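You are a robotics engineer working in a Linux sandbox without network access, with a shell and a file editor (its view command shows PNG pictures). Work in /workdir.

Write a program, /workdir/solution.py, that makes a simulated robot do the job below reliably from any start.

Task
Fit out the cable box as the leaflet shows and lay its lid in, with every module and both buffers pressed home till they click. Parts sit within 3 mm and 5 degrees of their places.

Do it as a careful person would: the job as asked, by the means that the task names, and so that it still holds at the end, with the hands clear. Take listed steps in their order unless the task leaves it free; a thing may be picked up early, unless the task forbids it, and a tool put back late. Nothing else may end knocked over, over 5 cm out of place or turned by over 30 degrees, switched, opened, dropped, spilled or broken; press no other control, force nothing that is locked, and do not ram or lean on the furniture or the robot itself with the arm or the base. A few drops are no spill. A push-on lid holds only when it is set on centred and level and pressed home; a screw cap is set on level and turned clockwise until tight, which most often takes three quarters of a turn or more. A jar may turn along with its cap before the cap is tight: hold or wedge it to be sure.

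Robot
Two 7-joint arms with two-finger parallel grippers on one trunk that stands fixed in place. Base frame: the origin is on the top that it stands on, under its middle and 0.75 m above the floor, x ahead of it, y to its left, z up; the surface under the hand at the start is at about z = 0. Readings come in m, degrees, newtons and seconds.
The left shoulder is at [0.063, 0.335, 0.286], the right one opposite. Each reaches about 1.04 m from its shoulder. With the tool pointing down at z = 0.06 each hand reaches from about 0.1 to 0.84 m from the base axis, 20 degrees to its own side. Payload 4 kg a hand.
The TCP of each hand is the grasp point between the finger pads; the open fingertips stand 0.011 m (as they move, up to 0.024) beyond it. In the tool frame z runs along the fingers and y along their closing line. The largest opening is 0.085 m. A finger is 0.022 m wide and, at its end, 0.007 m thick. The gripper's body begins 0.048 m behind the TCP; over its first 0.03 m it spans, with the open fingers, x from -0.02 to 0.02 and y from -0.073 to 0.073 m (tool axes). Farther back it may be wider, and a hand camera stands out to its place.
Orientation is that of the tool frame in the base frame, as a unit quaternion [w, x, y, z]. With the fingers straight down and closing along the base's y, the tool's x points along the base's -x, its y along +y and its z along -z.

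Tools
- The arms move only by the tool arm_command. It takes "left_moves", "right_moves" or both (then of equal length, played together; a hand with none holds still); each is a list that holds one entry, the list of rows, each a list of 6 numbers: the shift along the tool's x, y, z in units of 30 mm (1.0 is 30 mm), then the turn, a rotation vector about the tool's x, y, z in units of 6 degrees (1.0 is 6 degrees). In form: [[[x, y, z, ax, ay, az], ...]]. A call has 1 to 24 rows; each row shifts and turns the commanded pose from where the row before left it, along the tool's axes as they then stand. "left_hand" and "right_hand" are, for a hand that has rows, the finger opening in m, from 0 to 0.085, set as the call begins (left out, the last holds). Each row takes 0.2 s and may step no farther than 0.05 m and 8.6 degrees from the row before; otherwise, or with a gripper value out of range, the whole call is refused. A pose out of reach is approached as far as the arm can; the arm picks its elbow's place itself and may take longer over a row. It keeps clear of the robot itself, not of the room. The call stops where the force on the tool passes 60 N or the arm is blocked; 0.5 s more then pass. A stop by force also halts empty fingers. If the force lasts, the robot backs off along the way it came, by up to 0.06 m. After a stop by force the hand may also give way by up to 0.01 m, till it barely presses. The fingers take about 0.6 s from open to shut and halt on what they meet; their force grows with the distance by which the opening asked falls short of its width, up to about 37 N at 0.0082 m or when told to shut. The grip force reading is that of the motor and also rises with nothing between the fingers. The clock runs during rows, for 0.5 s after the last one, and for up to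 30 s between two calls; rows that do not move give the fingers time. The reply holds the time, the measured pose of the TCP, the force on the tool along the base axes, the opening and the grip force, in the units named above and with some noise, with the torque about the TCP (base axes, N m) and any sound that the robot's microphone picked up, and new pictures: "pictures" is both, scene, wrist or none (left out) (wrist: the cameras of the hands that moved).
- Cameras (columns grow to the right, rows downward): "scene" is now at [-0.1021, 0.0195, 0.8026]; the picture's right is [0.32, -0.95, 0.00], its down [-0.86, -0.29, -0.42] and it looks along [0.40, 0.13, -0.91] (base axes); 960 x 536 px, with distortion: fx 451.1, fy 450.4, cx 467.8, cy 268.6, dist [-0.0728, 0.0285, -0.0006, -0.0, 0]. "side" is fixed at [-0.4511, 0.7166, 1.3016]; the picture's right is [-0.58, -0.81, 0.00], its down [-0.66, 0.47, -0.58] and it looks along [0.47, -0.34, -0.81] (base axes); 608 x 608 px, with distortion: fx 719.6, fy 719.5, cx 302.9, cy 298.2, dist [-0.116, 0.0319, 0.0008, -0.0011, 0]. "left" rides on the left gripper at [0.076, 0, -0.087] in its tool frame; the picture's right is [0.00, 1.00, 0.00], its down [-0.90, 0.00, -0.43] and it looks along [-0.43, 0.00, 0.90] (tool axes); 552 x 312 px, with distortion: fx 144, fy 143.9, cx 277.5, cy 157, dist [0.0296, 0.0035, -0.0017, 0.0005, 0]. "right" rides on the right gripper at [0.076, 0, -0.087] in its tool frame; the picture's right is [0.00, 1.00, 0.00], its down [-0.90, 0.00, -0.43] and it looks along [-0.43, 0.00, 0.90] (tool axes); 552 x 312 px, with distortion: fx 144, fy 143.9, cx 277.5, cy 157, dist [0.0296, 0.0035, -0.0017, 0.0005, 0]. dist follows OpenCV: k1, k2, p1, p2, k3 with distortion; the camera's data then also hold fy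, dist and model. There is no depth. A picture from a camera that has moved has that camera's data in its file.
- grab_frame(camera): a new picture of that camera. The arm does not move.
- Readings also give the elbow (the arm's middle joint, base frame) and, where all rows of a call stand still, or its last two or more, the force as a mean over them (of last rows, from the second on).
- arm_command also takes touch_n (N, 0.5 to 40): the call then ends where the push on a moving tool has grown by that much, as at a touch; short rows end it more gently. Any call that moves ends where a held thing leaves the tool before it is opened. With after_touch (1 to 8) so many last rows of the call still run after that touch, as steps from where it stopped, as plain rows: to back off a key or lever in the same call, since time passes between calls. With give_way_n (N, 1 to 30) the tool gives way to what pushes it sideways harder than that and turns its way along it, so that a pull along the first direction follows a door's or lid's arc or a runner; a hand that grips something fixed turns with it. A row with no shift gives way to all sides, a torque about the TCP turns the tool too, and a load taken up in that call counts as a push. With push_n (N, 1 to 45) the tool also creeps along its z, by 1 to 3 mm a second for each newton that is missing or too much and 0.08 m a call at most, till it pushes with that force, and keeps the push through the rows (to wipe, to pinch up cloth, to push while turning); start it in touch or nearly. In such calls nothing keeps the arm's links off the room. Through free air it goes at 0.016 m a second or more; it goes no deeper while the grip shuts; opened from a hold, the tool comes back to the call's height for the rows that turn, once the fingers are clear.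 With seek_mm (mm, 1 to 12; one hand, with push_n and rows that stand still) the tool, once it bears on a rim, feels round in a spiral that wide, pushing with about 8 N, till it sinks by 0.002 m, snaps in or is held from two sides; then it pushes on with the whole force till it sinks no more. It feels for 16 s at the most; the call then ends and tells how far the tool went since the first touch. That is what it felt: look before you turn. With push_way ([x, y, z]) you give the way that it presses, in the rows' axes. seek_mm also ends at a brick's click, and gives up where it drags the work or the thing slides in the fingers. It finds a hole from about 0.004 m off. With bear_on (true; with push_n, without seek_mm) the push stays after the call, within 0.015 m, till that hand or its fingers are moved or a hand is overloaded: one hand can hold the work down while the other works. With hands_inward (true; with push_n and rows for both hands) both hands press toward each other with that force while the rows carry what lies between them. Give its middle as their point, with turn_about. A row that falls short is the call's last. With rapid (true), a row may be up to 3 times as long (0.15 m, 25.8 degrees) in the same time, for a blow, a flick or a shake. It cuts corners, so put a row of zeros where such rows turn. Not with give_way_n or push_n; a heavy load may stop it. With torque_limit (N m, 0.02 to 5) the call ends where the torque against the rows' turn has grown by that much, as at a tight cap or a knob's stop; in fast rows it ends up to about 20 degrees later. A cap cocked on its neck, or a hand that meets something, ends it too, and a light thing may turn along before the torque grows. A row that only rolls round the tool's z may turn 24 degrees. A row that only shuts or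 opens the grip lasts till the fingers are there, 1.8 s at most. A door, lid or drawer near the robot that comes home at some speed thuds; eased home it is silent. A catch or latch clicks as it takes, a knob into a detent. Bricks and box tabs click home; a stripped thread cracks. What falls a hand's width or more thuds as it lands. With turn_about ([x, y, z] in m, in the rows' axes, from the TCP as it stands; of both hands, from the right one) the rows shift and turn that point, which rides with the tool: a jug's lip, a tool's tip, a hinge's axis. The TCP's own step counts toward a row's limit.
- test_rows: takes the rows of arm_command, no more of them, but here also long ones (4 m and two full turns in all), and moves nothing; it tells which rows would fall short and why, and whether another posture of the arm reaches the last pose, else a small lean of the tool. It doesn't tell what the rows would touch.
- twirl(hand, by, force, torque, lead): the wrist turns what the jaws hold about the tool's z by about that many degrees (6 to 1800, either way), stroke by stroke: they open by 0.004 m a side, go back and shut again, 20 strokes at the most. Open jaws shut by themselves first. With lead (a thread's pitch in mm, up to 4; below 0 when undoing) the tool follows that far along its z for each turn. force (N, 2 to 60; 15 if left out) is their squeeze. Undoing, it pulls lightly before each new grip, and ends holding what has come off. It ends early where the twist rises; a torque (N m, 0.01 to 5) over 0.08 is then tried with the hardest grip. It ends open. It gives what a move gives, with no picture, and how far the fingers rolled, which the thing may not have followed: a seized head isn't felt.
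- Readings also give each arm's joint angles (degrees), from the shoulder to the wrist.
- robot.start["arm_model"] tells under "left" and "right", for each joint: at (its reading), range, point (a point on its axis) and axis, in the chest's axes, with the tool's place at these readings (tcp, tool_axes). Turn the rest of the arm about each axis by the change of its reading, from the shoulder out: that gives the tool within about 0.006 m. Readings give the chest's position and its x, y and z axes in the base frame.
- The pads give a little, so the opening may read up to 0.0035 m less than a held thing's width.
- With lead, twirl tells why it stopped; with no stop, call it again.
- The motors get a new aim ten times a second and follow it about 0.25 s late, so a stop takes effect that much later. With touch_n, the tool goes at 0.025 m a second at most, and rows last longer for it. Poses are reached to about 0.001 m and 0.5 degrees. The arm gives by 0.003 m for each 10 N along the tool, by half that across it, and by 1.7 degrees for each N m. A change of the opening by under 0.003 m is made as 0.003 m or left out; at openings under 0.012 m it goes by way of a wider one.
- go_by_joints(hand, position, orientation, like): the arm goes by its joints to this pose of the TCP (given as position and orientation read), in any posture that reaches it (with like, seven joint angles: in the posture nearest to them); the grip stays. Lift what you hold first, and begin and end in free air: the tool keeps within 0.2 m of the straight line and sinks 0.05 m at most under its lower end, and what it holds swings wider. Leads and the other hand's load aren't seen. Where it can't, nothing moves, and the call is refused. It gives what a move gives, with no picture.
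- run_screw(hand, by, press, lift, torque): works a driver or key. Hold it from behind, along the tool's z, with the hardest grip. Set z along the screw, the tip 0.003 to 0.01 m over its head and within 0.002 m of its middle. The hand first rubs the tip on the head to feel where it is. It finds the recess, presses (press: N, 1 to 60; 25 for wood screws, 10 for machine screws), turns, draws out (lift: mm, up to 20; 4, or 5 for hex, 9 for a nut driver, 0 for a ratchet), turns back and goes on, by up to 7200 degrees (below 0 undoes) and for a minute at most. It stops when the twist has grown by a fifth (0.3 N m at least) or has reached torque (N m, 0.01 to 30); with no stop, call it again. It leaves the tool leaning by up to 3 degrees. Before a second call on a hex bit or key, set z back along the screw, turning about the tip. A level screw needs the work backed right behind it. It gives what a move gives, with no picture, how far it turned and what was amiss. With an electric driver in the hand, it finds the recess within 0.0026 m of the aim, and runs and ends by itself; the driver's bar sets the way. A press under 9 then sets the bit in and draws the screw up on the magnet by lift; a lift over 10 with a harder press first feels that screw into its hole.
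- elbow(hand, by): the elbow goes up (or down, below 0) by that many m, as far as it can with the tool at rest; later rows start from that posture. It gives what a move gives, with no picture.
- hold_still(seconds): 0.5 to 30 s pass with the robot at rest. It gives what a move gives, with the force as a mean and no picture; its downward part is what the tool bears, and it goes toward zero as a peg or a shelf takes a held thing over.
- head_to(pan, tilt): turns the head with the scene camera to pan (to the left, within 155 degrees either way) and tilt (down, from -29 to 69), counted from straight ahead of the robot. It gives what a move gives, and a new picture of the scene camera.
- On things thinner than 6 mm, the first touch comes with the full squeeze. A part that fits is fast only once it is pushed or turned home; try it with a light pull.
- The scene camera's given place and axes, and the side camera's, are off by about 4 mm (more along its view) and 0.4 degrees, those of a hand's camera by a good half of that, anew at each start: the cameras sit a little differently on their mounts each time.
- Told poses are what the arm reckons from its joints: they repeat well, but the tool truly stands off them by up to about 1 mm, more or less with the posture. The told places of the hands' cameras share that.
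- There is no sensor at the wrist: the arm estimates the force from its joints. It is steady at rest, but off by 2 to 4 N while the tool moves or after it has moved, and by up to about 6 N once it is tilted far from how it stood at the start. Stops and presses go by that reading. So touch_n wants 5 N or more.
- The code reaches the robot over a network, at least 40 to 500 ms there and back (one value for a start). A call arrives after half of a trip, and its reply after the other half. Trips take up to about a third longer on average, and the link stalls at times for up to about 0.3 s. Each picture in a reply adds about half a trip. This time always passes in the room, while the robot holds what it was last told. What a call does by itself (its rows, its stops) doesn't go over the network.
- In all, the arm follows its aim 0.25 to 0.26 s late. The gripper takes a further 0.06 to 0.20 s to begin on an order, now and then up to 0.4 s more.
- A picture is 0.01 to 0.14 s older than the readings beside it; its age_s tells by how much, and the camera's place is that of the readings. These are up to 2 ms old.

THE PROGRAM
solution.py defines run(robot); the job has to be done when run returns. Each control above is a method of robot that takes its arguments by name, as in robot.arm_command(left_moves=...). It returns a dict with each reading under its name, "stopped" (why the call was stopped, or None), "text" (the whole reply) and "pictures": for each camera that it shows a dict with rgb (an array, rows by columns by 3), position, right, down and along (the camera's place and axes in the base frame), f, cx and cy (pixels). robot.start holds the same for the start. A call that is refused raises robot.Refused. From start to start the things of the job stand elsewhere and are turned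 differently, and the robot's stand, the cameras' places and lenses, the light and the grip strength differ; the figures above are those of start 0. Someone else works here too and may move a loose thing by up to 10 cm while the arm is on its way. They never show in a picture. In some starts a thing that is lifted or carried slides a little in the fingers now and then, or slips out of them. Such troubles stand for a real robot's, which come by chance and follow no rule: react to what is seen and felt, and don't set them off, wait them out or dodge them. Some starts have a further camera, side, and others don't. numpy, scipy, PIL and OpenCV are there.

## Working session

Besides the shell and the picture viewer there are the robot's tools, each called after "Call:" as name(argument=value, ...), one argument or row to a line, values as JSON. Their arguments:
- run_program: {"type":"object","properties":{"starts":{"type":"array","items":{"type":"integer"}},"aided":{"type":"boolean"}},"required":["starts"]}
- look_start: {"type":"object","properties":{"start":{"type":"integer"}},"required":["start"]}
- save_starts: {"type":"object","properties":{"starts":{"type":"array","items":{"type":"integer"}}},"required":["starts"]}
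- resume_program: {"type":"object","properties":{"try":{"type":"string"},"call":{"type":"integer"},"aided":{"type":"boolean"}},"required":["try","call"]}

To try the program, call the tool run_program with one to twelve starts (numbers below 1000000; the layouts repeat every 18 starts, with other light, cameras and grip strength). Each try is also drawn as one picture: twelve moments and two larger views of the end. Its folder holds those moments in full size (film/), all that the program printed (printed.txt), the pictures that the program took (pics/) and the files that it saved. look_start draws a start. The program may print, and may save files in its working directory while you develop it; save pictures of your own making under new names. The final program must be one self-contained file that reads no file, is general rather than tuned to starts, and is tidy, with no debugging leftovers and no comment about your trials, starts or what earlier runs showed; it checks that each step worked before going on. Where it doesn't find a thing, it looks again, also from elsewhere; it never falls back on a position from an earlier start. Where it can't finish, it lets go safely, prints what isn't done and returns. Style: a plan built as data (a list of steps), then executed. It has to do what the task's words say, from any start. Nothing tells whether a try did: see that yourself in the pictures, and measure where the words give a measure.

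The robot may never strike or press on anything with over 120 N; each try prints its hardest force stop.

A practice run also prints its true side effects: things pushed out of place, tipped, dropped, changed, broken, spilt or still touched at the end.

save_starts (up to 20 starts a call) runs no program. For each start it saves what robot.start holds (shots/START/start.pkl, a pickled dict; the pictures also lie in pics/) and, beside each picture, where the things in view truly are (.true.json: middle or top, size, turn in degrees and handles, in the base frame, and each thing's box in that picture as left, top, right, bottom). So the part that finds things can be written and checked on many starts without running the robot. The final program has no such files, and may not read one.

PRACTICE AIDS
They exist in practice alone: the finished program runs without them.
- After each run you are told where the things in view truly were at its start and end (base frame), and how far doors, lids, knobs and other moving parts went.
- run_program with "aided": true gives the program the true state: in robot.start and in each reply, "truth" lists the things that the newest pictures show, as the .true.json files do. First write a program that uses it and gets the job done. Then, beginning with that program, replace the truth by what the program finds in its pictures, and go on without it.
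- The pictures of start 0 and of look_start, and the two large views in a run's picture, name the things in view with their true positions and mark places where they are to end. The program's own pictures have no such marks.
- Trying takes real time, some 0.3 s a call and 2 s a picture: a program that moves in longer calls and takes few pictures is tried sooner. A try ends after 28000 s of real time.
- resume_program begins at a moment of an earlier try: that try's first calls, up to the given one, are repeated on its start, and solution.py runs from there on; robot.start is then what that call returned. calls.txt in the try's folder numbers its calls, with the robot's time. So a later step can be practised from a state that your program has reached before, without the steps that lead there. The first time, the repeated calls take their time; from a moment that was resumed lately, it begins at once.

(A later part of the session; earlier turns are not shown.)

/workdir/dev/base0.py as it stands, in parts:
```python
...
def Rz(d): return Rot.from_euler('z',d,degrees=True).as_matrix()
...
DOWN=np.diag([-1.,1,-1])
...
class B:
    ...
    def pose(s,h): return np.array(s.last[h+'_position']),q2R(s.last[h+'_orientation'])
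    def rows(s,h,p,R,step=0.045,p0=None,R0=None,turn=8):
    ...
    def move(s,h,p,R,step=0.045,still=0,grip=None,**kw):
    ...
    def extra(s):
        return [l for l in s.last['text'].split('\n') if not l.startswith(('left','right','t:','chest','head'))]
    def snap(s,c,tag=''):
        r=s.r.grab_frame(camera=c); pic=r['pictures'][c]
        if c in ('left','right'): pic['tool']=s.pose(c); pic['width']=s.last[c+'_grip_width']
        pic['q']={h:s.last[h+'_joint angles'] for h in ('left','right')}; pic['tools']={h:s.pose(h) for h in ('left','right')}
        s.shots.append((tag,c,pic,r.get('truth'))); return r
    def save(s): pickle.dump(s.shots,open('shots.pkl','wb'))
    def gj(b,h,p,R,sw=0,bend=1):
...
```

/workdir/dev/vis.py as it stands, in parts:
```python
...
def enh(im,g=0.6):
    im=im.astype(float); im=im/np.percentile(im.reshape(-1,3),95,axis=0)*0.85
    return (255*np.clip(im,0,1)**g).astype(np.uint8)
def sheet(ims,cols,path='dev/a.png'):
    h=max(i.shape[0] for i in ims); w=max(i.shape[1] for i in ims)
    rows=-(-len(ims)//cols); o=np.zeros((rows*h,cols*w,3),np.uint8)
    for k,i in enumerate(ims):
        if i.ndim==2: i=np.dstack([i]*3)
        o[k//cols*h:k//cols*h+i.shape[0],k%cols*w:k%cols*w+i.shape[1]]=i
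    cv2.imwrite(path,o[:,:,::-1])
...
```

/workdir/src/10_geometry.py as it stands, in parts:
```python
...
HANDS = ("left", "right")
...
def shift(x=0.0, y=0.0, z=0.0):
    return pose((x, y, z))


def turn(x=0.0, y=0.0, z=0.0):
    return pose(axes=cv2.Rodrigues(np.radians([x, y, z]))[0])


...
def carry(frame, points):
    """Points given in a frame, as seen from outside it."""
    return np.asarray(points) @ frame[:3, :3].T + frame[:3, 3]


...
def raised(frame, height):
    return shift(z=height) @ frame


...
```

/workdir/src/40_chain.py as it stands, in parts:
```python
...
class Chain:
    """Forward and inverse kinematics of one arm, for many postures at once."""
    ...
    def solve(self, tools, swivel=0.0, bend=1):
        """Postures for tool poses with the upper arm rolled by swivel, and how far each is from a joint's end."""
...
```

View /workdir/dev/a.png

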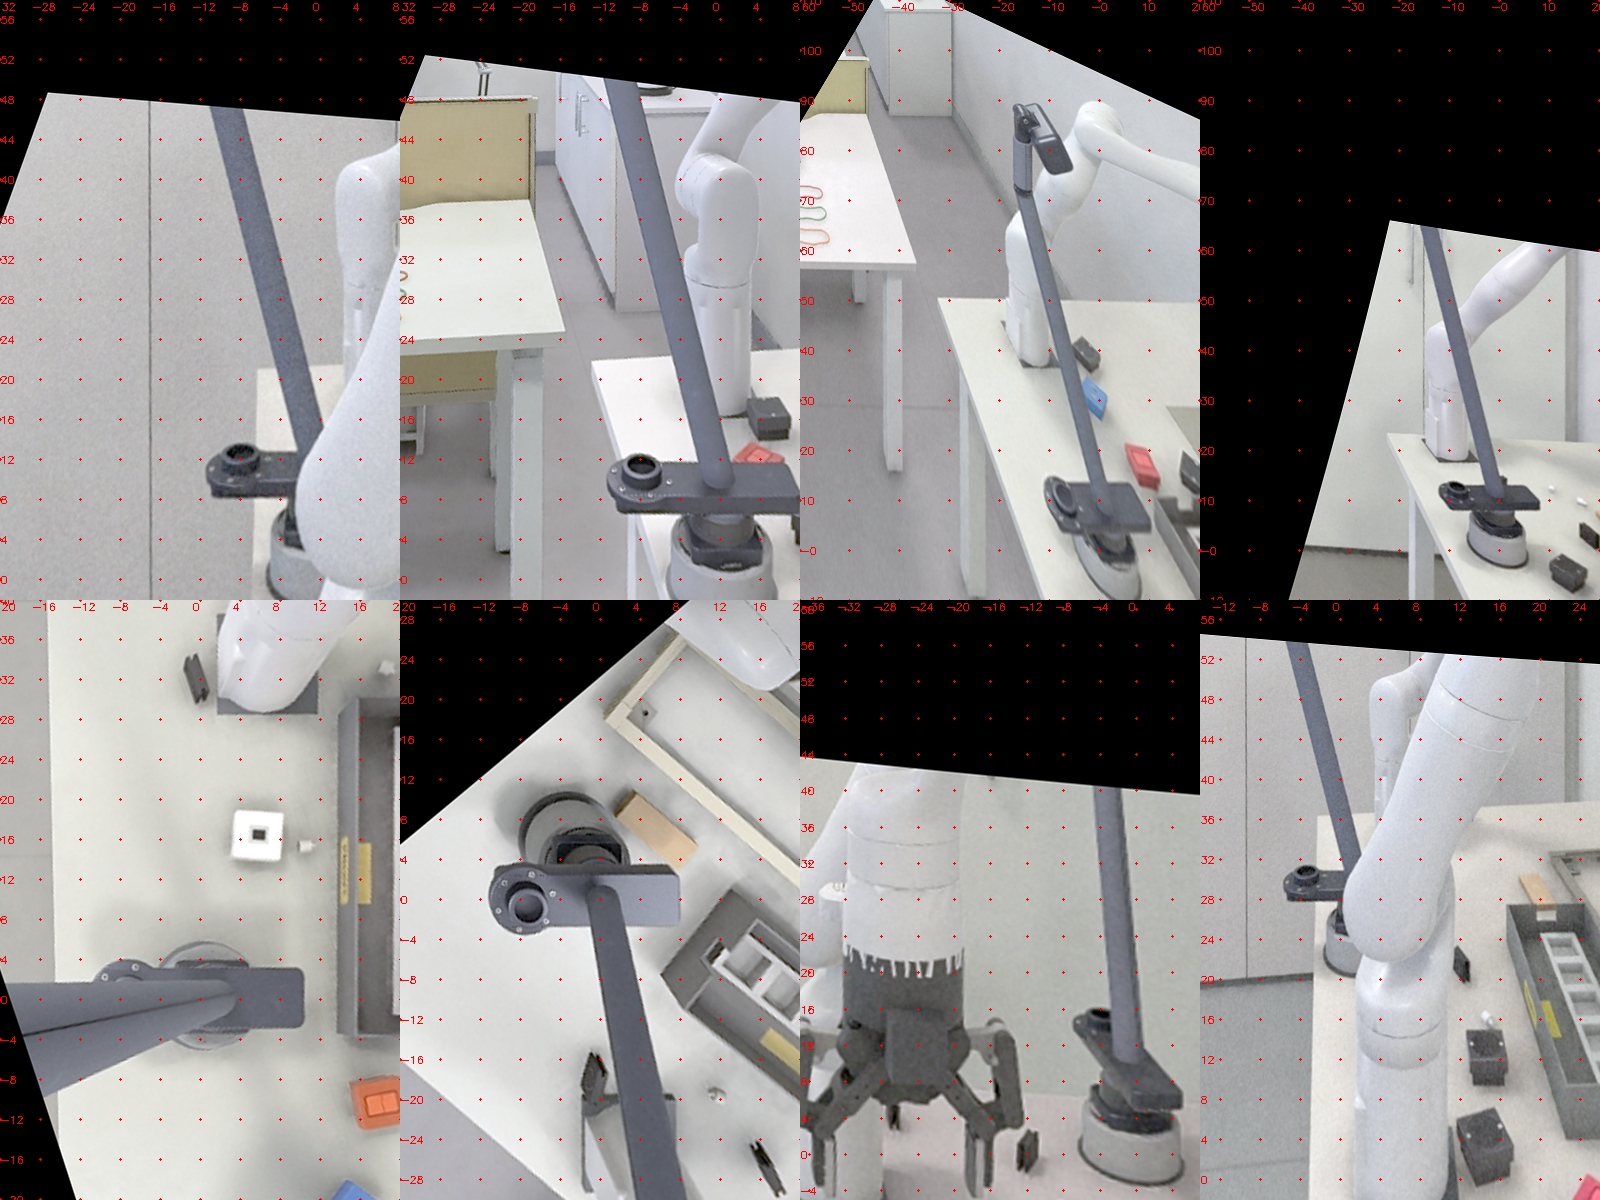

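```bash
cd /workdir
cat > dev/exp_common.py <<'EOF'
def tip(w): return -0.033+np.sqrt(0.05715**2-(w/2-0.0055)**2)
class X(B):
    def say(s,*a): print(*a,file=s.log,flush=True)
    def truth(s,*names):
        r=s.snap('scene')
        for t in r['truth']:
            if any(n in t['name'] for n in names): s.say('  T',t['name'],t['centre'],t['yaw'],t['tilt'],t['foot_top_z'])
    def rep(s,h,what):
        l=s.last; s.say('  R',what,l[h+'_position'],l[h+'_ft_force'],l[h+'_torque'],l[h+'_grip_width'],l[h+'_grip_force'],l['t'],s.extra())
    def still(s,h,n=3,grip=None,**kw):
        if grip is not None: kw[h+'_hand']=grip
        s.last=s.r.arm_command(**{h+'_moves':[[[0.]*6]*n]},**kw)
        if 'push_n' in kw: s.cmd[h]=(s.pose(h)[0],s.cmd[h][1])
    def best(s,h,p,yaws):
        d=s.r.start
        if not hasattr(s,'C'): s.C={k:Chain(d['arm_model'][k],pose(d['chest position'],np.transpose(d['chest axes']))) for k in HANDS}
        q,sl=s.C[h].solve([pose(p,Rz(y)@DOWN) for y in yaws]); return yaws[np.abs(q[:,6]).argmin()]
    def pick(s,h,x,y,yaw,z,w,op,grip=0.0):
        yaw=s.best(h,[x,y,0.1],[yaw,yaw+180]); R=Rz(yaw)@DOWN
        s.gj(h,[x,y,0.2],R); s.move(h,[x,y,z+0.05],R,grip=op); s.move(h,[x,y,z+tip(w)],R,step=0.01,still=1); s.still(h,2,grip=grip); s.rep(h,'gripped')
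        s.move(h,[x,y,0.2],R,step=0.025,still=2); s.rep(h,'lifted'); s.snap(h,'held')
BOX=pose([0.1958,0.1214,0],Rz(-90.4))
EOF
cat src/10_geometry.py src/40_chain.py dev/base0.py dev/exp_common.py > solution.py; cat >> solution.py <<'EOF'
def run(robot):
    b=X(robot); h='right'
    b.move('left',[0.37,0.6,0.3],DOWN)
    for name,m,bay,err in [('switch',(0.1664,-0.1037,100.5),-0.11,(0,0)),('socket',(0.2669,-0.0869,-128.6),-0.055,(0.001,0)),('data',(0.0483,0.1557,176),0.0,(0.002,0.0015))]:
        b.pick(h,*m,0.020,0.0446,0.06)
        p=carry(BOX,[bay+err[0],0.012+err[1],0]); yaw=b.best(h,p+[0,0,.1],[-90.4,89.6]); R=Rz(yaw)@DOWN; z=0.02+tip(0.0446)
        b.gj(h,p+[0,0,0.2],R); b.move(h,p+[0,0,z+0.03],R,step=0.025,still=2); b.snap(h,'over'); b.rep(h,'over z0=%.4f'%z)
        b.move(h,p+[0,0,z+0.0],R,step=0.002,touch_n=6); b.rep(h,'touch'); b.truth(name,'cable box')
        if name=='switch':
            for f in (10,20,30,40):
                b.still(h,4,push_n=f); b.rep(h,f)
        else:
            b.still(h,3,push_n=40,seek_mm=4); b.rep(h,'seek')
        b.truth(name,'cable box')
        b.still(h,2,grip=0.055); b.rep(h,'open'); b.move(h,p+[0,0,0.2],R); b.rep(h,'up')
    b.gj(h,[0.3,-0.2,0.3],DOWN)
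    h='left'
    b.pick(h,0.3684,0.6293,25.6+90,0.018,0.0116,0.03)
    p=carry(BOX,[0.1585,0,0]); yaw=b.best(h,p+[0,0,.1],[-0.4,179.6]); R=Rz(179.6)@DOWN; z=0.018+tip(0.0116)
    b.gj(h,p+[0.1,0.1,0.2],R); b.move(h,p+[0,0,0.2],R); b.move(h,p+[0,0,z+0.064],R,step=0.025,still=2); b.snap(h,'over'); b.rep(h,'over z0=%.4f'%z)
    b.move(h,p+[0,0,z+0.02],R,step=0.002,touch_n=6); b.rep(h,'touch'); b.truth('grom','cable box')
    b.still(h,3,push_n=15,seek_mm=3); b.rep(h,'seek'); b.truth('grom','cable box')
    b.still(h,2,grip=0.022); b.move(h,p+[0,0,0.2],R); b.truth('grom','cable box')
    b.gj(h,[0.33,0.3,0.2],Rz(-90)@DOWN)
    F=pose([0.3485,0.3583,0],Rz(-88.9)); g=carry(F,[0,0.061,0])
    b.pick(h,g[0],g[1],-88.9,0.004,0.019,0.035); b.truth('frame'); b.snap('right','frameheld')
    b.save()
EOF
```

```text
(no output)
```

Call:
run_program(
  starts=[0],
  aided=true,
)

```text
start 0: the program ran to its end; ended at 147 s after 76 calls; force stops 0; side effects: cbox frame is still touched; picture: runs/008_start0/film.png
truly, at the start (base frame, m): cable box middle [0.196, 0.121, 0.029], turned -90.0 degrees; cord grommet middle [0.369, 0.63, 0.015], turned 25.0 degrees; cord grommet middle [-0.009, 0.312, 0.015], turned 19.0 degrees; flap frame middle [0.349, 0.359, 0.011], turned -89.0 degrees; flap lid middle [0.366, -0.049, 0.009], turned -89.0 degrees; switch module middle [0.166, -0.104, 0.016], turned 101.0 degrees; socket module middle [0.267, -0.087, 0.016], turned -129.0 degrees; socket module middle [0.189, -0.295, 0.016], turned 66.0 degrees; charger module middle [0.144, -0.212, 0.016], turned -127.0 degrees; data module middle [0.048, 0.156, 0.016], turned 176.0 degrees; lid buffer middle [0.183, 0.325, 0.006], turned 153.0 degrees; lid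 buffer middle [0.102, 0.149, 0.006], turned -175.0 degrees; cable box leaflet middle [0.544, 0.168, 0.132], turned -87.0 degrees; buffer holder middle [0.222, 0.426, 0.006], turned -89.0 degrees
truly, at the end (base frame, m): cable box middle [0.195, 0.121, 0.029], turned -91.0 degrees; cord grommet middle [0.193, -0.037, 0.043], turned -90.0 degrees; cord grommet middle [-0.009, 0.312, 0.015], turned 19.0 degrees; flap frame middle [0.348, 0.359, 0.183], turned -89.0 degrees; flap lid middle [0.366, -0.049, 0.009], turned -89.0 degrees; switch module middle [0.208, 0.231, 0.025], turned 90.0 degrees; socket module middle [0.208, 0.176, 0.025], turned -90.0 degrees; socket module middle [0.189, -0.295, 0.016], turned 66.0 degrees; charger module middle [0.144, -0.212, 0.016], turned -127.0 degrees; data module middle [0.207, 0.121, 0.024], turned 89.0 degrees; lid buffer middle [0.183, 0.325, 0.006], turned 153.0 degrees; lid buffer middle [0.102, 0.149, 0.006], turned -175.0 degrees; cable box leaflet middle [0.544, 0.168, 0.132], turned -87.0 degrees; buffer holder middle [0.222, 0.426, 0.006], turned -89.0 degrees
```

```bash
cd /workdir; d=$(ls -d runs/* | tail -1); grep -vE "^move|^gj|leaflet" $d/log.txt | sed 's/the force on the tool changed by as much as was asked; the commanded pose now lies on the row.s line, as far along as the tool got/TOUCH/' | cut -c1-420
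```

```text
  R gripped [0.1663, -0.1034, 0.0419] [0.2, 0.5, -0.6] [0.0, 0.03, -0.11] 0.0448 37.1 11.0 []
  R lifted [0.1659, -0.1042, 0.2] [0.2, 0.0, -2.4] [-0.06, 0.02, -0.1] 0.0448 37.2 13.4 []
  R over z0=0.0416 [0.2086, 0.2312, 0.0716] [-0.8, 1.1, -0.5] [-0.3, -0.24, -0.15] 0.0448 36.4 19.3 []
  R touch [0.2086, 0.2318, 0.0543] [0.5, 1.4, -1.1] [-0.28, 0.01, -0.01] 0.0448 36.3 22.4 ["stopped in row 12 (right hand): TOUCH"]
  T cable box [0.196, 0.121, 0.029] -90.0 0 [0.0, 0.058]
  T switch module [0.209, 0.231, 0.029] 90.0 0 [0.012, 0.046]
  R 10 [0.2088, 0.232, 0.0523] [0.2, -4.0, 8.7] [-0.25, 0.13, 0.06] 0.0448 37.3 23.9 []
  R 20 [0.2085, 0.2316, 0.05] [-1.9, -8.6, 20.2] [-0.25, 0.0, -0.03] 0.0448 36.1 25.3 ['heard: snap']
  R 30 [0.2086, 0.2316, 0.05] [-2.8, -12.7, 30.4] [-0.39, 0.14, -0.02] 0.0448 36.4 26.7 []
  R 40 [0.2086, 0.2317, 0.0499] [-5.2, -17.0, 41.0] [-0.74, -0.18, 0.03] 0.0448 36.7 28.1 []
  T cable box [0.196, 0.121, 0.029] -90.0 0 [0.0, 0.058]
  T switch module [0.209, 0.231, 0.024] 90.0 0 [0.008, 0.041]
  R open [0.2085, 0.2315, 0.0498] [-0.8, 0.6, -0.9] [-0.29, -0.07, -0.03] 0.0547 0.1 29.8 []
  R up [0.2087, 0.2306, 0.1759] [0.4, 0.3, -0.9] [-0.09, 0.05, -0.23] 0.0547 0.1 31.2 []
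  R gripped [0.2669, -0.087, 0.0417] [-0.6, 0.5, -0.4] [-0.12, -0.12, -0.04] 0.0452 36.4 38.2 []
  R lifted [0.2665, -0.0874, 0.1998] [-0.6, 1.3, -3.2] [-0.26, -0.12, -0.06] 0.0452 36.2 40.6 []
  R over z0=0.0416 [0.2077, 0.1752, 0.0711] [-0.2, 1.8, -0.6] [-0.25, -0.05, -0.09] 0.0452 36.9 45.4 []
  R touch [0.2084, 0.1762, 0.055] [-0.5, 1.4, -0.8] [0.01, 0.0, -0.02] 0.0452 37.3 48.5 ["stopped in row 12 (right hand): TOUCH"]
  T cable box [0.196, 0.121, 0.029] -90.0 0 [0.0, 0.058]
  T socket module [0.208, 0.176, 0.03] -91.0 0 [0.013, 0.046]
  T socket module [0.189, -0.295, 0.016] 66.0 0 [0.0, 0.033]
  R seek [0.2083, 0.1761, 0.0496] [-0.6, 1.3, -1.9] [-0.12, -0.16, -0.19] 0.0452 36.9 59.6 ['the right tool went since the first touch: [-0.0001, 0.0, -0.0051]', 'heard: snap', 'stopped in row 3 (right hand): it sank and bears again, or is held from two sides; the commanded pose is now the measured one']
  T cable box [0.196, 0.121, 0.029] -90.0 0 [0.0, 0.058]
  T socket module [0.208, 0.176, 0.025] -90.0 0 [0.008, 0.041]
  T socket module [0.189, -0.295, 0.016] 66.0 0 [0.0, 0.033]
  R open [0.2083, 0.1761, 0.0496] [-0.3, 0.8, -1.6] [-0.17, -0.19, -0.11] 0.0547 0.1 61.0 []
  R up [0.208, 0.1758, 0.1996] [1.4, 0.5, -1.5] [-0.19, 0.17, -0.19] 0.0547 0.0 63.1 []
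  R gripped [0.0485, 0.1556, 0.0415] [-0.3, -0.4, -0.5] [-0.06, -0.1, -0.15] 0.0448 37.2 72.4 []
  R lifted [0.0489, 0.1557, 0.1998] [0.4, 0.9, -0.8] [-0.2, 0.0, -0.07] 0.0448 37.0 74.8 []
  R over z0=0.0416 [0.2092, 0.1191, 0.072] [1.6, -1.7, -1.4] [0.07, 0.23, -0.03] 0.0448 36.8 81.2 []
  R touch [0.209, 0.1201, 0.064] [-0.4, 2.6, -1.5] [-0.32, -0.14, 0.06] 0.0448 36.5 83.2 ["stopped in row 6 (right hand): TOUCH"]
  T cable box [0.196, 0.121, 0.029] -90.0 0 [0.0, 0.058]
  T data module [0.209, 0.12, 0.039] 90.0 0 [0.022, 0.056]
  R seek [0.2081, 0.1211, 0.0492] [0.7, -0.8, 1.0] [0.24, 0.17, -0.2] 0.0448 37.3 89.6 ['the right tool went since the first touch: [-0.0008, 0.0009, -0.0148]', 'stopped in row 3 (right hand): it sank and bears again, or is held from two sides; the commanded pose is now the measured one']
  T cable box [0.196, 0.121, 0.029] -90.0 0 [0.0, 0.058]
  T data module [0.208, 0.121, 0.025] 90.0 0 [0.008, 0.041]
  R open [0.208, 0.1211, 0.0491] [1.2, -1.0, -0.2] [0.21, 0.12, -0.17] 0.0547 0.1 91.1 []
  R up [0.2089, 0.1202, 0.2012] [0.9, -0.3, -1.4] [0.03, 0.05, -0.12] 0.0547 0.2 92.5 []
  R gripped [0.3683, 0.6292, 0.0421] [0.6, -0.3, 0.4] [0.08, 0.07, -0.01] 0.0122 36.7 107.5 []
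  R lifted [0.3682, 0.6289, 0.2007] [0.7, 0.3, -0.2] [0.03, 0.09, 0.04] 0.0122 36.6 109.9 []
  R over z0=0.0421 [0.1949, -0.0373, 0.1065] [1.4, -1.2, 1.8] [0.26, 0.16, 0.12] 0.0118 36.7 119.6 []
  R touch [0.1943, -0.0371, 0.0702] [-0.5, 0.5, 0.8] [0.07, 0.02, 0.16] 0.0118 36.5 124.4 ["stopped in row 20 (left hand): TOUCH"]
  T cable box [0.196, 0.121, 0.029] -90.0 0 [0.0, 0.058]
  T cord grommet [0.195, -0.037, 0.043] -91.0 1 [0.028, 0.058]
  T cord grommet [-0.009, 0.312, 0.015] 19.0 0 [0.0, 0.03]
  R seek [0.1921, -0.0364, 0.0704] [1.0, -0.3, 0.0] [0.09, 0.06, 0.06] 0.0118 36.6 132.4 ['the left tool went since the first touch: [-0.0021, 0.0008, 0.0001]', 'stopped in row 3 (left hand): it sank and bears again, or is held from two sides; the commanded pose is now the measured one']
  T cable box [0.195, 0.121, 0.029] -91.0 0 [0.0, 0.058]
  T cord grommet [0.193, -0.037, 0.043] -90.0 0 [0.027, 0.058]
  T cord grommet [-0.009, 0.312, 0.015] 19.0 0 [0.0, 0.03]
  T cable box [0.195, 0.121, 0.029] -91.0 0 [0.0, 0.058]
  T cord grommet [0.193, -0.037, 0.043] -90.0 0 [0.028, 0.058]
  T cord grommet [-0.009, 0.312, 0.015] 19.0 0 [0.0, 0.03]
  R gripped [0.4096, 0.359, 0.0281] [0.8, 2.0, 0.9] [-0.7, -0.01, 0.1] 0.0175 36.6 143.8 []
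  R lifted [0.4096, 0.3588, 0.2007] [0.3, -0.3, -1.4] [-0.03, 0.01, 0.06] 0.0175 36.8 146.2 []
  T flap frame [0.348, 0.359, 0.183] -89.0 0 [0.172, 0.195]
```

```bash
cd /workdir
grep -A1 -B1 "R open" runs/008_start0/log.txt | head -3 | cut -c1-400
cat src/10_geometry.py src/40_chain.py dev/base0.py dev/exp_common.py > solution.py; cat >> solution.py <<'EOF'
def run(robot):
    b=X(robot); h='right'
    b.move('left',[0.38,0.45,0.3],b.cmd['left'][1])
    p=carry(BOX,[0,0.012,0]); b.gj(h,p+[0,0,0.2],Rz(89.6)@DOWN); R=Rz(89.6)@DOWN
    b.move(h,p+[0,0,0.1],R,grip=0.055); b.move(h,p+[0,0,0.05],R,step=0.01); b.still(h,2,grip=0); b.rep(h,'grip')
    b.move(h,p+[0,0,0.056],R,step=0.002,still=3); b.rep(h,'pull'); b.truth('data','cable box')
    b.move(h,p+[0,0,0.045],R,step=0.002,touch_n=6); b.rep(h,'touch')
    b.still(h,4,push_n=40); b.rep(h,'push'); b.still(h,4); b.rep(h,'still'); b.still(h,2,grip=0.055); b.rep(h,'open')
    for i in range(3): b.move(h,b.cmd[h][0]+[0,0,0.004],R,still=1); b.rep(h,'up4')
    b.move(h,p+[0,0,0.2],R)
    # buffer: carry it to free ground
    b.pick(h,0.102,0.149,-175,0.0015,0.013,0.026); R0=b.cmd[h][1]
    b.gj(h,[0.43,-0.3,0.2],R0); b.move(h,[0.43,-0.3,0.04],R0); b.move(h,[0.43,-0.3,0.02],R0,step=0.002,touch_n=5); b.rep(h,'down'); b.still(h,2,grip=0.026); b.move(h,[0.43,-0.3,0.05],R0,step=0.01); b.snap(h,'laid'); b.move(h,[0.48,-0.3,0.05],R0,still=2); b.snap(h,'laid'); b.truth('lid buffer')
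    b.move(h,[0.43,-0.3,0.25],R0)
    h='left'
    B2=pose([0.195,0.1214,0],Rz(-90.7)); g=carry(B2,[0,0.061,0]); R=Rz(-1.8)@b.cmd[h][1]
    b.move(h,g+[0.05,0.05,0.25],R); b.move(h,g+[0,0,0.028+0.07],R,step=0.02,still=2); b.rep(h,'over'); b.snap(h,'frameover'); b.truth('frame','cable box')
    b.move(h,g+[0,0,0.028+0.04],R,step=0.002,touch_n=6); b.rep(h,'touch'); b.truth('frame','cable box')
    b.still(h,2,grip=0.03); b.move(h,g+[0,0,0.2],R,step=0.02); b.truth('frame','cable box'); b.snap(h,'framed')
    b.move(h,[0.35,0.4,0.35],R)
    b.save()
EOF
```

```text
  T cable box leaflet [0.544, 0.168, 0.132] -87.0 0 [0.0, 0.265]
  R open [0.2085, 0.2315, 0.0498] [-0.8, 0.6, -0.9] [-0.29, -0.07, -0.03] 0.0547 0.1 29.8 []
move right [0.2086 0.2313 0.2   ] err [  0.1  -0.7 -24.1] [ 0.24 -0.24 -0.25] None [73.6, 42.7, -3.0, 67.9, 2.3, 69.2, 12.8] [0.4, 0.3, -0.9] 0.0547 31.2 []
```

Call:
resume_program(
  try="008_start0",
  call=73,
  aided=true,
)

```text
start 0: the program ran to its end; ended at 225 s after 42 calls; force stops 0; side effects: none; picture: runs/009_start0/film.png
truly, at the start (base frame, m): cable box middle [0.196, 0.121, 0.029], turned -90.0 degrees; cord grommet middle [0.369, 0.63, 0.015], turned 25.0 degrees; cord grommet middle [-0.009, 0.312, 0.015], turned 19.0 degrees; flap frame middle [0.349, 0.359, 0.011], turned -89.0 degrees; flap lid middle [0.366, -0.049, 0.009], turned -89.0 degrees; switch module middle [0.166, -0.104, 0.016], turned 101.0 degrees; socket module middle [0.267, -0.087, 0.016], turned -129.0 degrees; socket module middle [0.189, -0.295, 0.016], turned 66.0 degrees; charger module middle [0.144, -0.212, 0.016], turned -127.0 degrees; data module middle [0.048, 0.156, 0.016], turned 176.0 degrees; lid buffer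 middle [0.183, 0.325, 0.006], turned 153.0 degrees; lid buffer middle [0.102, 0.149, 0.006], turned -175.0 degrees; cable box leaflet middle [0.544, 0.168, 0.132], turned -87.0 degrees; buffer holder middle [0.222, 0.426, 0.006], turned -89.0 degrees
truly, at the end (base frame, m): cable box middle [0.195, 0.121, 0.029], turned -91.0 degrees; cord grommet middle [0.193, -0.037, 0.043], turned -90.0 degrees; cord grommet middle [-0.009, 0.312, 0.015], turned 19.0 degrees; flap frame middle [0.195, 0.122, 0.054], turned -91.0 degrees; flap lid middle [0.366, -0.049, 0.009], turned -89.0 degrees; switch module middle [0.208, 0.231, 0.025], turned 90.0 degrees; socket module middle [0.208, 0.176, 0.025], turned -90.0 degrees; socket module middle [0.189, -0.295, 0.016], turned 66.0 degrees; charger module middle [0.144, -0.212, 0.016], turned -127.0 degrees; data module middle [0.207, 0.122, 0.024], turned 89.0 degrees; lid buffer middle [0.183, 0.325, 0.006], turned 153.0 degrees; lid buffer middle [0.43, -0.299, 0.006], turned 104.0 degrees; buffer holder middle [0.222, 0.426, 0.006], turned -89.0 degrees; cable box leaflet middle [0.544, 0.168, 0.132], turned -87.0 degrees
```

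```bash
cd /workdir; cat > dev/lg.sh <<'EOF'
d=$(ls -d runs/* | tail -1); grep -vE "^move.*None|^gj.*None|leaflet" $d/log.txt | sed 's/the force on the tool changed by as much as was asked; the commanded pose now lies on the row.s line, as far along as the tool got/TOUCH/g' | grep -v "^move.*TOUCH" | cut -c1-420
EOF
bash dev/lg.sh
```

```text
  R grip [0.2074, 0.1213, 0.0498] [-0.7, 1.0, -1.4] [-0.18, -0.21, -0.14] 0.0452 35.9 169.0 []
  R pull [0.2075, 0.1215, 0.0563] [0.5, 1.1, -1.1] [-0.27, 0.09, -0.24] 0.0452 36.8 170.8 []
  T cable box [0.195, 0.121, 0.029] -91.0 0 [0.0, 0.058]
  T data module [0.207, 0.121, 0.031] 89.0 0 [0.014, 0.047]
  R touch [0.2073, 0.1218, 0.0498] [-1.4, 1.3, 0.3] [-0.22, -0.39, -0.06] 0.0452 36.4 172.8 ["stopped in row 6 (right hand): TOUCH"]
  R push [0.2073, 0.1219, 0.0497] [-5.6, -9.3, 40.1] [-0.67, -0.33, -0.11] 0.0452 37.1 174.2 []
  R still [0.2073, 0.1219, 0.0497] [-5.6, -9.2, 39.9] [-0.64, -0.34, -0.11] 0.0452 36.6 175.6 []
  R open [0.2073, 0.1218, 0.0497] [-0.5, -0.1, -0.8] [0.01, -0.13, -0.02] 0.0547 0.0 177.7 []
  R up4 [0.2071, 0.1218, 0.0364] [-2.5, 1.8, 4.0] [-0.29, -0.43, -0.11] 0.0547 0.6 178.7 []
  R up4 [0.2078, 0.1208, 0.0377] [0.3, 3.1, -1.2] [-0.54, 0.07, -0.16] 0.0547 0.0 179.6 []
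  R up4 [0.2078, 0.1212, 0.0417] [0.0, 0.5, -1.3] [-0.16, -0.06, -0.23] 0.0547 0.0 180.6 []
  R gripped [0.1021, 0.1487, 0.0256] [-0.1, 0.9, 0.2] [-0.35, -0.07, 0.03] 0.0122 36.5 191.1 []
  R lifted [0.1018, 0.149, 0.2005] [-0.2, 1.4, -1.5] [-0.18, -0.11, -0.15] 0.0122 36.9 193.5 []
  R down [0.4301, -0.3002, 0.0253] [-0.9, 1.8, -0.7] [-0.28, -0.29, -0.04] 0.0122 36.9 202.5 ["stopped in row 10 (right hand): TOUCH"]
  T lid buffer [0.183, 0.325, 0.006] 153.0 91 [-0.001, 0.013]
  T lid buffer [0.43, -0.299, 0.006] 104.0 91 [-0.001, 0.014]
  R over [0.2558, 0.121, 0.0968] [1.2, 0.6, -0.5] [-0.1, 0.12, 0.08] 0.0175 37.0 214.7 []
  T cable box [0.195, 0.121, 0.029] -91.0 0 [0.0, 0.058]
  T flap frame [0.195, 0.123, 0.079] -91.0 1 [0.066, 0.091]
  R touch [0.2561, 0.1206, 0.0714] [0.8, -0.2, 0.6] [-0.07, 0.13, 0.0] 0.0175 37.2 218.7 ["stopped in row 15 (left hand): TOUCH"]
  T cable box [0.195, 0.121, 0.029] -91.0 0 [0.0, 0.058]
  T flap frame [0.195, 0.122, 0.054] -91.0 0 [0.043, 0.065]
  T cable box [0.195, 0.121, 0.029] -91.0 0 [0.0, 0.058]
  T flap frame [0.195, 0.122, 0.054] -91.0 0 [0.043, 0.065]
```

```bash
cd /workdir
python3 - <<'EOF'
import sys; sys.path.insert(0,'dev')
from vis import *
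S=pickle.load(open('runs/008_start0/shots.pkl','rb'))+pickle.load(open('runs/009_start0/shots.pkl','rb'))
S=[s for s in S if s[1]!='scene']; print([(i,s[0]) for i,s in enumerate(S)])
def top(i): 
    o=cv2.resize(enh(S[i][2]['rgb'],0.6)[40:290,126:426],None,fx=2,fy=2,interpolation=cv2.INTER_CUBIC); cv2.putText(o,str(i)+S[i][0],(3,16),0,0.55,(255,255,0),1); return o
sheet([top(i) for i in (1,3,7,10,12,13)],3)
print(S[12][2]['tool'])
EOF
tail -3 runs/009_start0/calls.txt
```

```text
[(0, 'held'), (1, 'over'), (2, 'held'), (3, 'over'), (4, 'held'), (5, 'over'), (6, 'held'), (7, 'over'), (8, 'held'), (9, 'frameheld'), (10, 'held'), (11, 'laid'), (12, 'laid'), (13, 'frameover'), (14, 'framed')]
(array([ 0.4801, -0.2994,  0.0496]), array([[ 9.96119771e-01,  8.79171871e-02, -3.99623578e-03],
       [ 8.79171871e-02, -9.96127772e-01, -1.76010385e-04],
       [-3.99623578e-03, -1.76010385e-04, -9.99992000e-01]]))
113 222.1 s grab_frame
114 222.2 s grab_frame
115 224.6 s arm_command
```

View /workdir/dev/a.png

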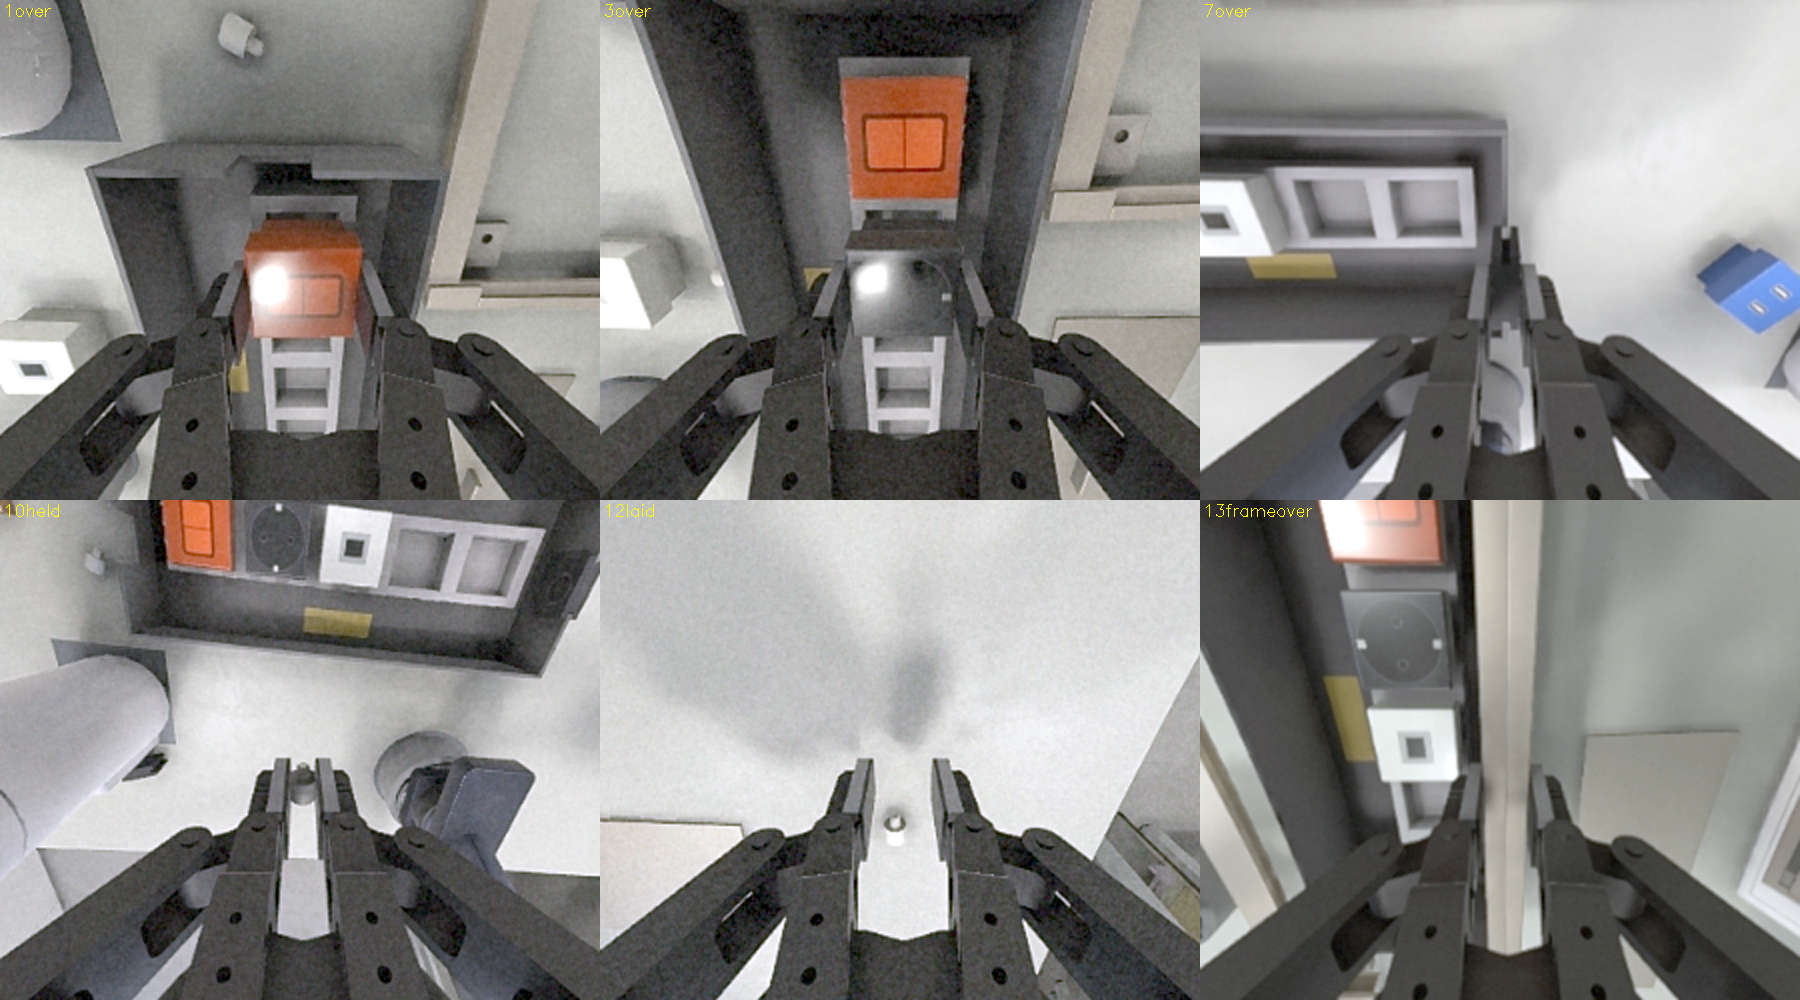

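```bash
cd /workdir; cat src/10_geometry.py src/40_chain.py dev/base0.py dev/exp_common.py > solution.py; cat >> solution.py <<'EOF'
def grasp(a,u0,w0=-0.0055,flip=False):
    s,c=np.sin(np.radians(a)),np.cos(np.radians(a))
    z=-np.array([c,0,s]); x=np.array([s,0,-c])
    p=np.array([w0,0,0.006+u0])+x*0.011-z*0.0241
    if flip: x=-x
    return pose(p,np.c_[x,np.cross(z,x),z])
def run(robot):
    b=X(robot); h='right'
    def mv(T,**k): return b.move(h,T[:3,3],T[:3,:3],**k)
    def gj(T,**k): return b.gj(h,T[:3,3],T[:3,:3],**k)
    b.pick(h,0.430,-0.2995,-175,0.0015,0.013,0.026); R0=Rz(85)@b.cmd[h][1]
    b.gj(h,[0.43,-0.3,0.2],R0); b.move(h,[0.43,-0.3,0.04],R0); b.move(h,[0.43,-0.3,0.02],R0,step=0.002,touch_n=5); b.rep(h,'down'); b.still(h,2,grip=0.026); b.move(h,[0.43,-0.3,0.05],R0,step=0.01)
    for d in ((0.03,0),(0.076,0),(0.11,0),(0.05,0.04),(0.05,-0.04)):
        b.move(h,np.array([0.43,-0.3,0.04])-R0[:,0]*d[0]+R0[:,1]*d[1],R0,still=2); b.snap(h,'laid')
    b.truth('lid buffer'); b.move(h,[0.43,-0.3,0.2],R0)
    hd=np.array([0,-1.,0]); up=np.array([0,0,1.])
    BUF=pose(np.array([0.43,-0.3,0.0063])-hd*0.009,np.c_[up,np.cross(hd,up),hd])
    G=grasp(57,0.010)
    gj(raised(BUF@G,0.12)); mv(raised(BUF@G,0.02),step=0.02); mv(raised(BUF@G,-0.004),step=0.002,touch_n=5); b.rep(h,'table %s'%(BUF@G)[:3,3]); 
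    mv(BUF@G,still=2); b.still(h,2,grip=0); b.rep(h,'grip'); mv(raised(BUF@G,0.15),step=0.02,still=1); b.snap(h,'held'); b.truth('lid buffer'); b.say(raised(BUF,.15)@[0,0,0.009,1])
    F=pose([0.195,0.1217,0.043],Rz(-90.7))
    GOAL=F@shift(0.130,-0.035,0.0)@turn(z=90)
    gj(raised(GOAL@G,0.12)); mv(raised(GOAL@G,0.015),step=0.02,still=2); b.snap(h,'over'); b.truth('lid buffer'); b.say(raised(GOAL,.015)@[0,0,0.009,1]); b.say('goal',(GOAL@G)[:3,3])
    mv(raised(GOAL@G,-0.004),step=0.001,touch_n=5); b.rep(h,'touch'); b.snap(h,'touch'); b.truth('lid buffer')
    way=(b.cmd[h][1].T@[0,0,-1.]).tolist()
    b.still(h,3,push_n=10,seek_mm=3,push_way=way); b.rep(h,'seek'); b.snap(h,'seek'); b.truth('lid buffer','frame')
    b.still(h,2,grip=0.022); b.rep(h,'open'); mv(raised(GOAL@G,0.12),step=0.02); b.truth('lid buffer')
    p=GOAL[:3,3]; R=Rz(-0.7)@DOWN
    b.gj(h,p+[0.05,0,0.2],Rz(180)@R); R=b.cmd[h][1]; b.move(h,p+[0,0,0.1],R,grip=0); b.move(h,p+[0,0,0.056],R,step=0.02,still=2); b.snap(h,'press')
    b.move(h,p+[0,0,0.035],R,step=0.001,touch_n=5); b.rep(h,'touch')
    b.move(h,p+[0,0,0.02],R,step=0.0012,touch_n=25); b.rep(h,'press'); b.truth('lid buffer','frame')
    b.move(h,p+[0,0,0.2],R)
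    b.pick(h,0.3665,-0.0494,-88.8,0.005,0.006,0.025); b.truth('flap lid')
    p=carry(F,[0,0.010,0.018]); R=Rz(-1.9)@b.cmd[h][1]
    b.move(h,p+[0,0,0.14],R); b.move(h,p+[0,0,0.029+0.015],R,step=0.02,still=2); b.snap(h,'lidover'); b.move(h,p+[0,0,0.029-0.005],R,step=0.001,touch_n=5); b.rep(h,'touch'); b.truth('flap lid')
    b.still(h,2,grip=0.025); b.move(h,p+[0,0,0.14],R,step=0.02); b.truth('flap lid','frame'); b.still(h,3,grip=0.085); b.snap(h,'done')
    b.save()
EOF
```

```text
(no output)
```

Call:
resume_program(
  try="009_start0",
  call=115,
  aided=true,
)

```text
start 0: the program ran to its end; ended at 347 s after 69 calls; force stops 0; side effects: none; picture: runs/010_start0/film.png
truly, at the start (base frame, m): cable box middle [0.196, 0.121, 0.029], turned -90.0 degrees; cord grommet middle [0.369, 0.63, 0.015], turned 25.0 degrees; cord grommet middle [-0.009, 0.312, 0.015], turned 19.0 degrees; flap frame middle [0.349, 0.359, 0.011], turned -89.0 degrees; flap lid middle [0.366, -0.049, 0.009], turned -89.0 degrees; switch module middle [0.166, -0.104, 0.016], turned 101.0 degrees; socket module middle [0.267, -0.087, 0.016], turned -129.0 degrees; socket module middle [0.189, -0.295, 0.016], turned 66.0 degrees; charger module middle [0.144, -0.212, 0.016], turned -127.0 degrees; data module middle [0.048, 0.156, 0.016], turned 176.0 degrees; lid buffer middle [0.183, 0.325, 0.006], turned 153.0 degrees; lid buffer middle [0.102, 0.149, 0.006], turned -175.0 degrees; cable box leaflet middle [0.544, 0.168, 0.132], turned -87.0 degrees; buffer holder middle [0.222, 0.426, 0.006], turned -89.0 degrees
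truly, at the end (base frame, m): cable box middle [0.195, 0.121, 0.029], turned -91.0 degrees; cord grommet middle [0.193, -0.037, 0.043], turned -90.0 degrees; cord grommet middle [-0.009, 0.312, 0.015], turned 19.0 degrees; flap frame middle [0.195, 0.121, 0.054], turned -91.0 degrees; flap lid middle [0.205, 0.121, 0.072], turned -91.0 degrees; switch module middle [0.208, 0.231, 0.025], turned 90.0 degrees; socket module middle [0.208, 0.176, 0.024], turned -90.0 degrees; socket module middle [0.189, -0.295, 0.016], turned 66.0 degrees; charger module middle [0.144, -0.212, 0.016], turned -127.0 degrees; data module middle [0.207, 0.122, 0.024], turned 89.0 degrees; lid buffer middle [0.183, 0.325, 0.006], turned 153.0 degrees; lid buffer middle [0.16, -0.008, 0.054], turned 65.0 degrees; cable box leaflet middle [0.544, 0.168, 0.132], turned -87.0 degrees; buffer holder middle [0.222, 0.426, 0.006], turned -89.0 degrees
```

```bash
cd /workdir; bash dev/lg.sh | grep -v "0.183, 0.325"
```

```text
  R gripped [0.4304, -0.2998, 0.0256] [-0.5, 2.2, -1.3] [-0.51, -0.07, -0.06] 0.0122 36.3 230.0 []
  R lifted [0.4297, -0.2993, 0.2004] [0.3, -0.6, -2.3] [0.06, -0.02, -0.22] 0.0122 36.8 232.4 []
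  R down [0.4303, -0.3, 0.0257] [-1.6, 1.3, 1.4] [-0.24, -0.27, -0.08] 0.0122 37.0 241.5 ["stopped in row 10 (right hand): TOUCH"]
  T lid buffer [0.43, -0.3, 0.006] -172.0 91 [-0.002, 0.014]
  R table [ 0.43       -0.32122093  0.02315118] [0.4301, -0.3213, 0.0217] [-0.6, -0.1, 3.9] [0.02, -0.1, -0.16] 0.0255 0.1 261.9 []
  R grip [0.4301, -0.3204, 0.0238] [-0.2, 1.0, -1.3] [-0.05, -0.13, -0.22] 0.0122 37.5 264.5 []
  T lid buffer [0.43, -0.3, 0.156] -171.0 91 [0.149, 0.164]
[ 0.43   -0.3     0.1563  1.    ]
  T lid buffer [0.157, -0.008, 0.067] 7.0 3 [0.058, 0.076]
[ 0.1584144 -0.0078627  0.067      1.       ]
goal [ 0.17526432 -0.00806857  0.07322093]
  R touch [0.1753, -0.0078, 0.0738] [1.2, 0.5, 3.3] [-0.09, -0.33, 0.02] 0.0125 36.7 284.7 ["stopped in row 17 (right hand): TOUCH"]
  T lid buffer [0.158, -0.008, 0.053] 7.0 3 [0.044, 0.062]
  R seek [0.1776, -0.0085, 0.0731] [-0.5, 1.3, 9.5] [-0.12, 0.14, -0.13] 0.0125 36.4 302.2 ['the right tool went since the first touch: [0.0021, -0.0007, -0.0002]']
  T flap frame [0.196, 0.121, 0.054] -91.0 0 [0.043, 0.065]
  T lid buffer [0.159, -0.009, 0.053] 9.0 1 [0.044, 0.062]
  R open [0.1775, -0.0078, 0.0735] [3.0, 3.6, 2.0] [-0.12, 0.19, -0.19] 0.022 0.0 304.1 []
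  T lid buffer [0.159, -0.009, 0.054] 54.0 73 [0.043, 0.065]
  R touch [0.1588, -0.0076, 0.0861] [-0.6, 0.8, -0.6] [-0.14, -0.18, 0.02] 0.0 27.5 315.3 ["stopped in row 16 (right hand): TOUCH"]
  R press [0.1589, -0.0042, 0.0852] [-0.2, 1.1, 2.0] [-0.11, -0.07, -0.13] 0.0 26.7 318.3 ["stopped in row 12 (right hand): TOUCH"]
  T flap frame [0.195, 0.121, 0.054] -91.0 0 [0.043, 0.065]
  T lid buffer [0.159, -0.009, 0.054] 52.0 82 [0.044, 0.064]
  R gripped [0.366, -0.0491, 0.0293] [-0.1, 0.6, -1.1] [0.34, 0.01, 0.11] 0.0068 37.1 330.9 []
  R lifted [0.3663, -0.0497, 0.2003] [0.9, 1.9, -7.3] [-0.46, 0.15, -0.27] 0.0068 37.0 333.3 []
  T flap lid [0.366, -0.05, 0.18] -89.0 0 [0.171, 0.189]
  R touch [0.2047, 0.1216, 0.0925] [-0.5, 3.1, -4.8] [-0.79, -0.09, -0.02] 0.0068 37.1 341.4 ["stopped in row 16 (right hand): TOUCH"]
  T flap lid [0.205, 0.121, 0.072] -91.0 1 [0.061, 0.083]
  T flap frame [0.195, 0.121, 0.054] -91.0 0 [0.043, 0.065]
  T flap lid [0.205, 0.121, 0.072] -91.0 2 [0.061, 0.083]
```

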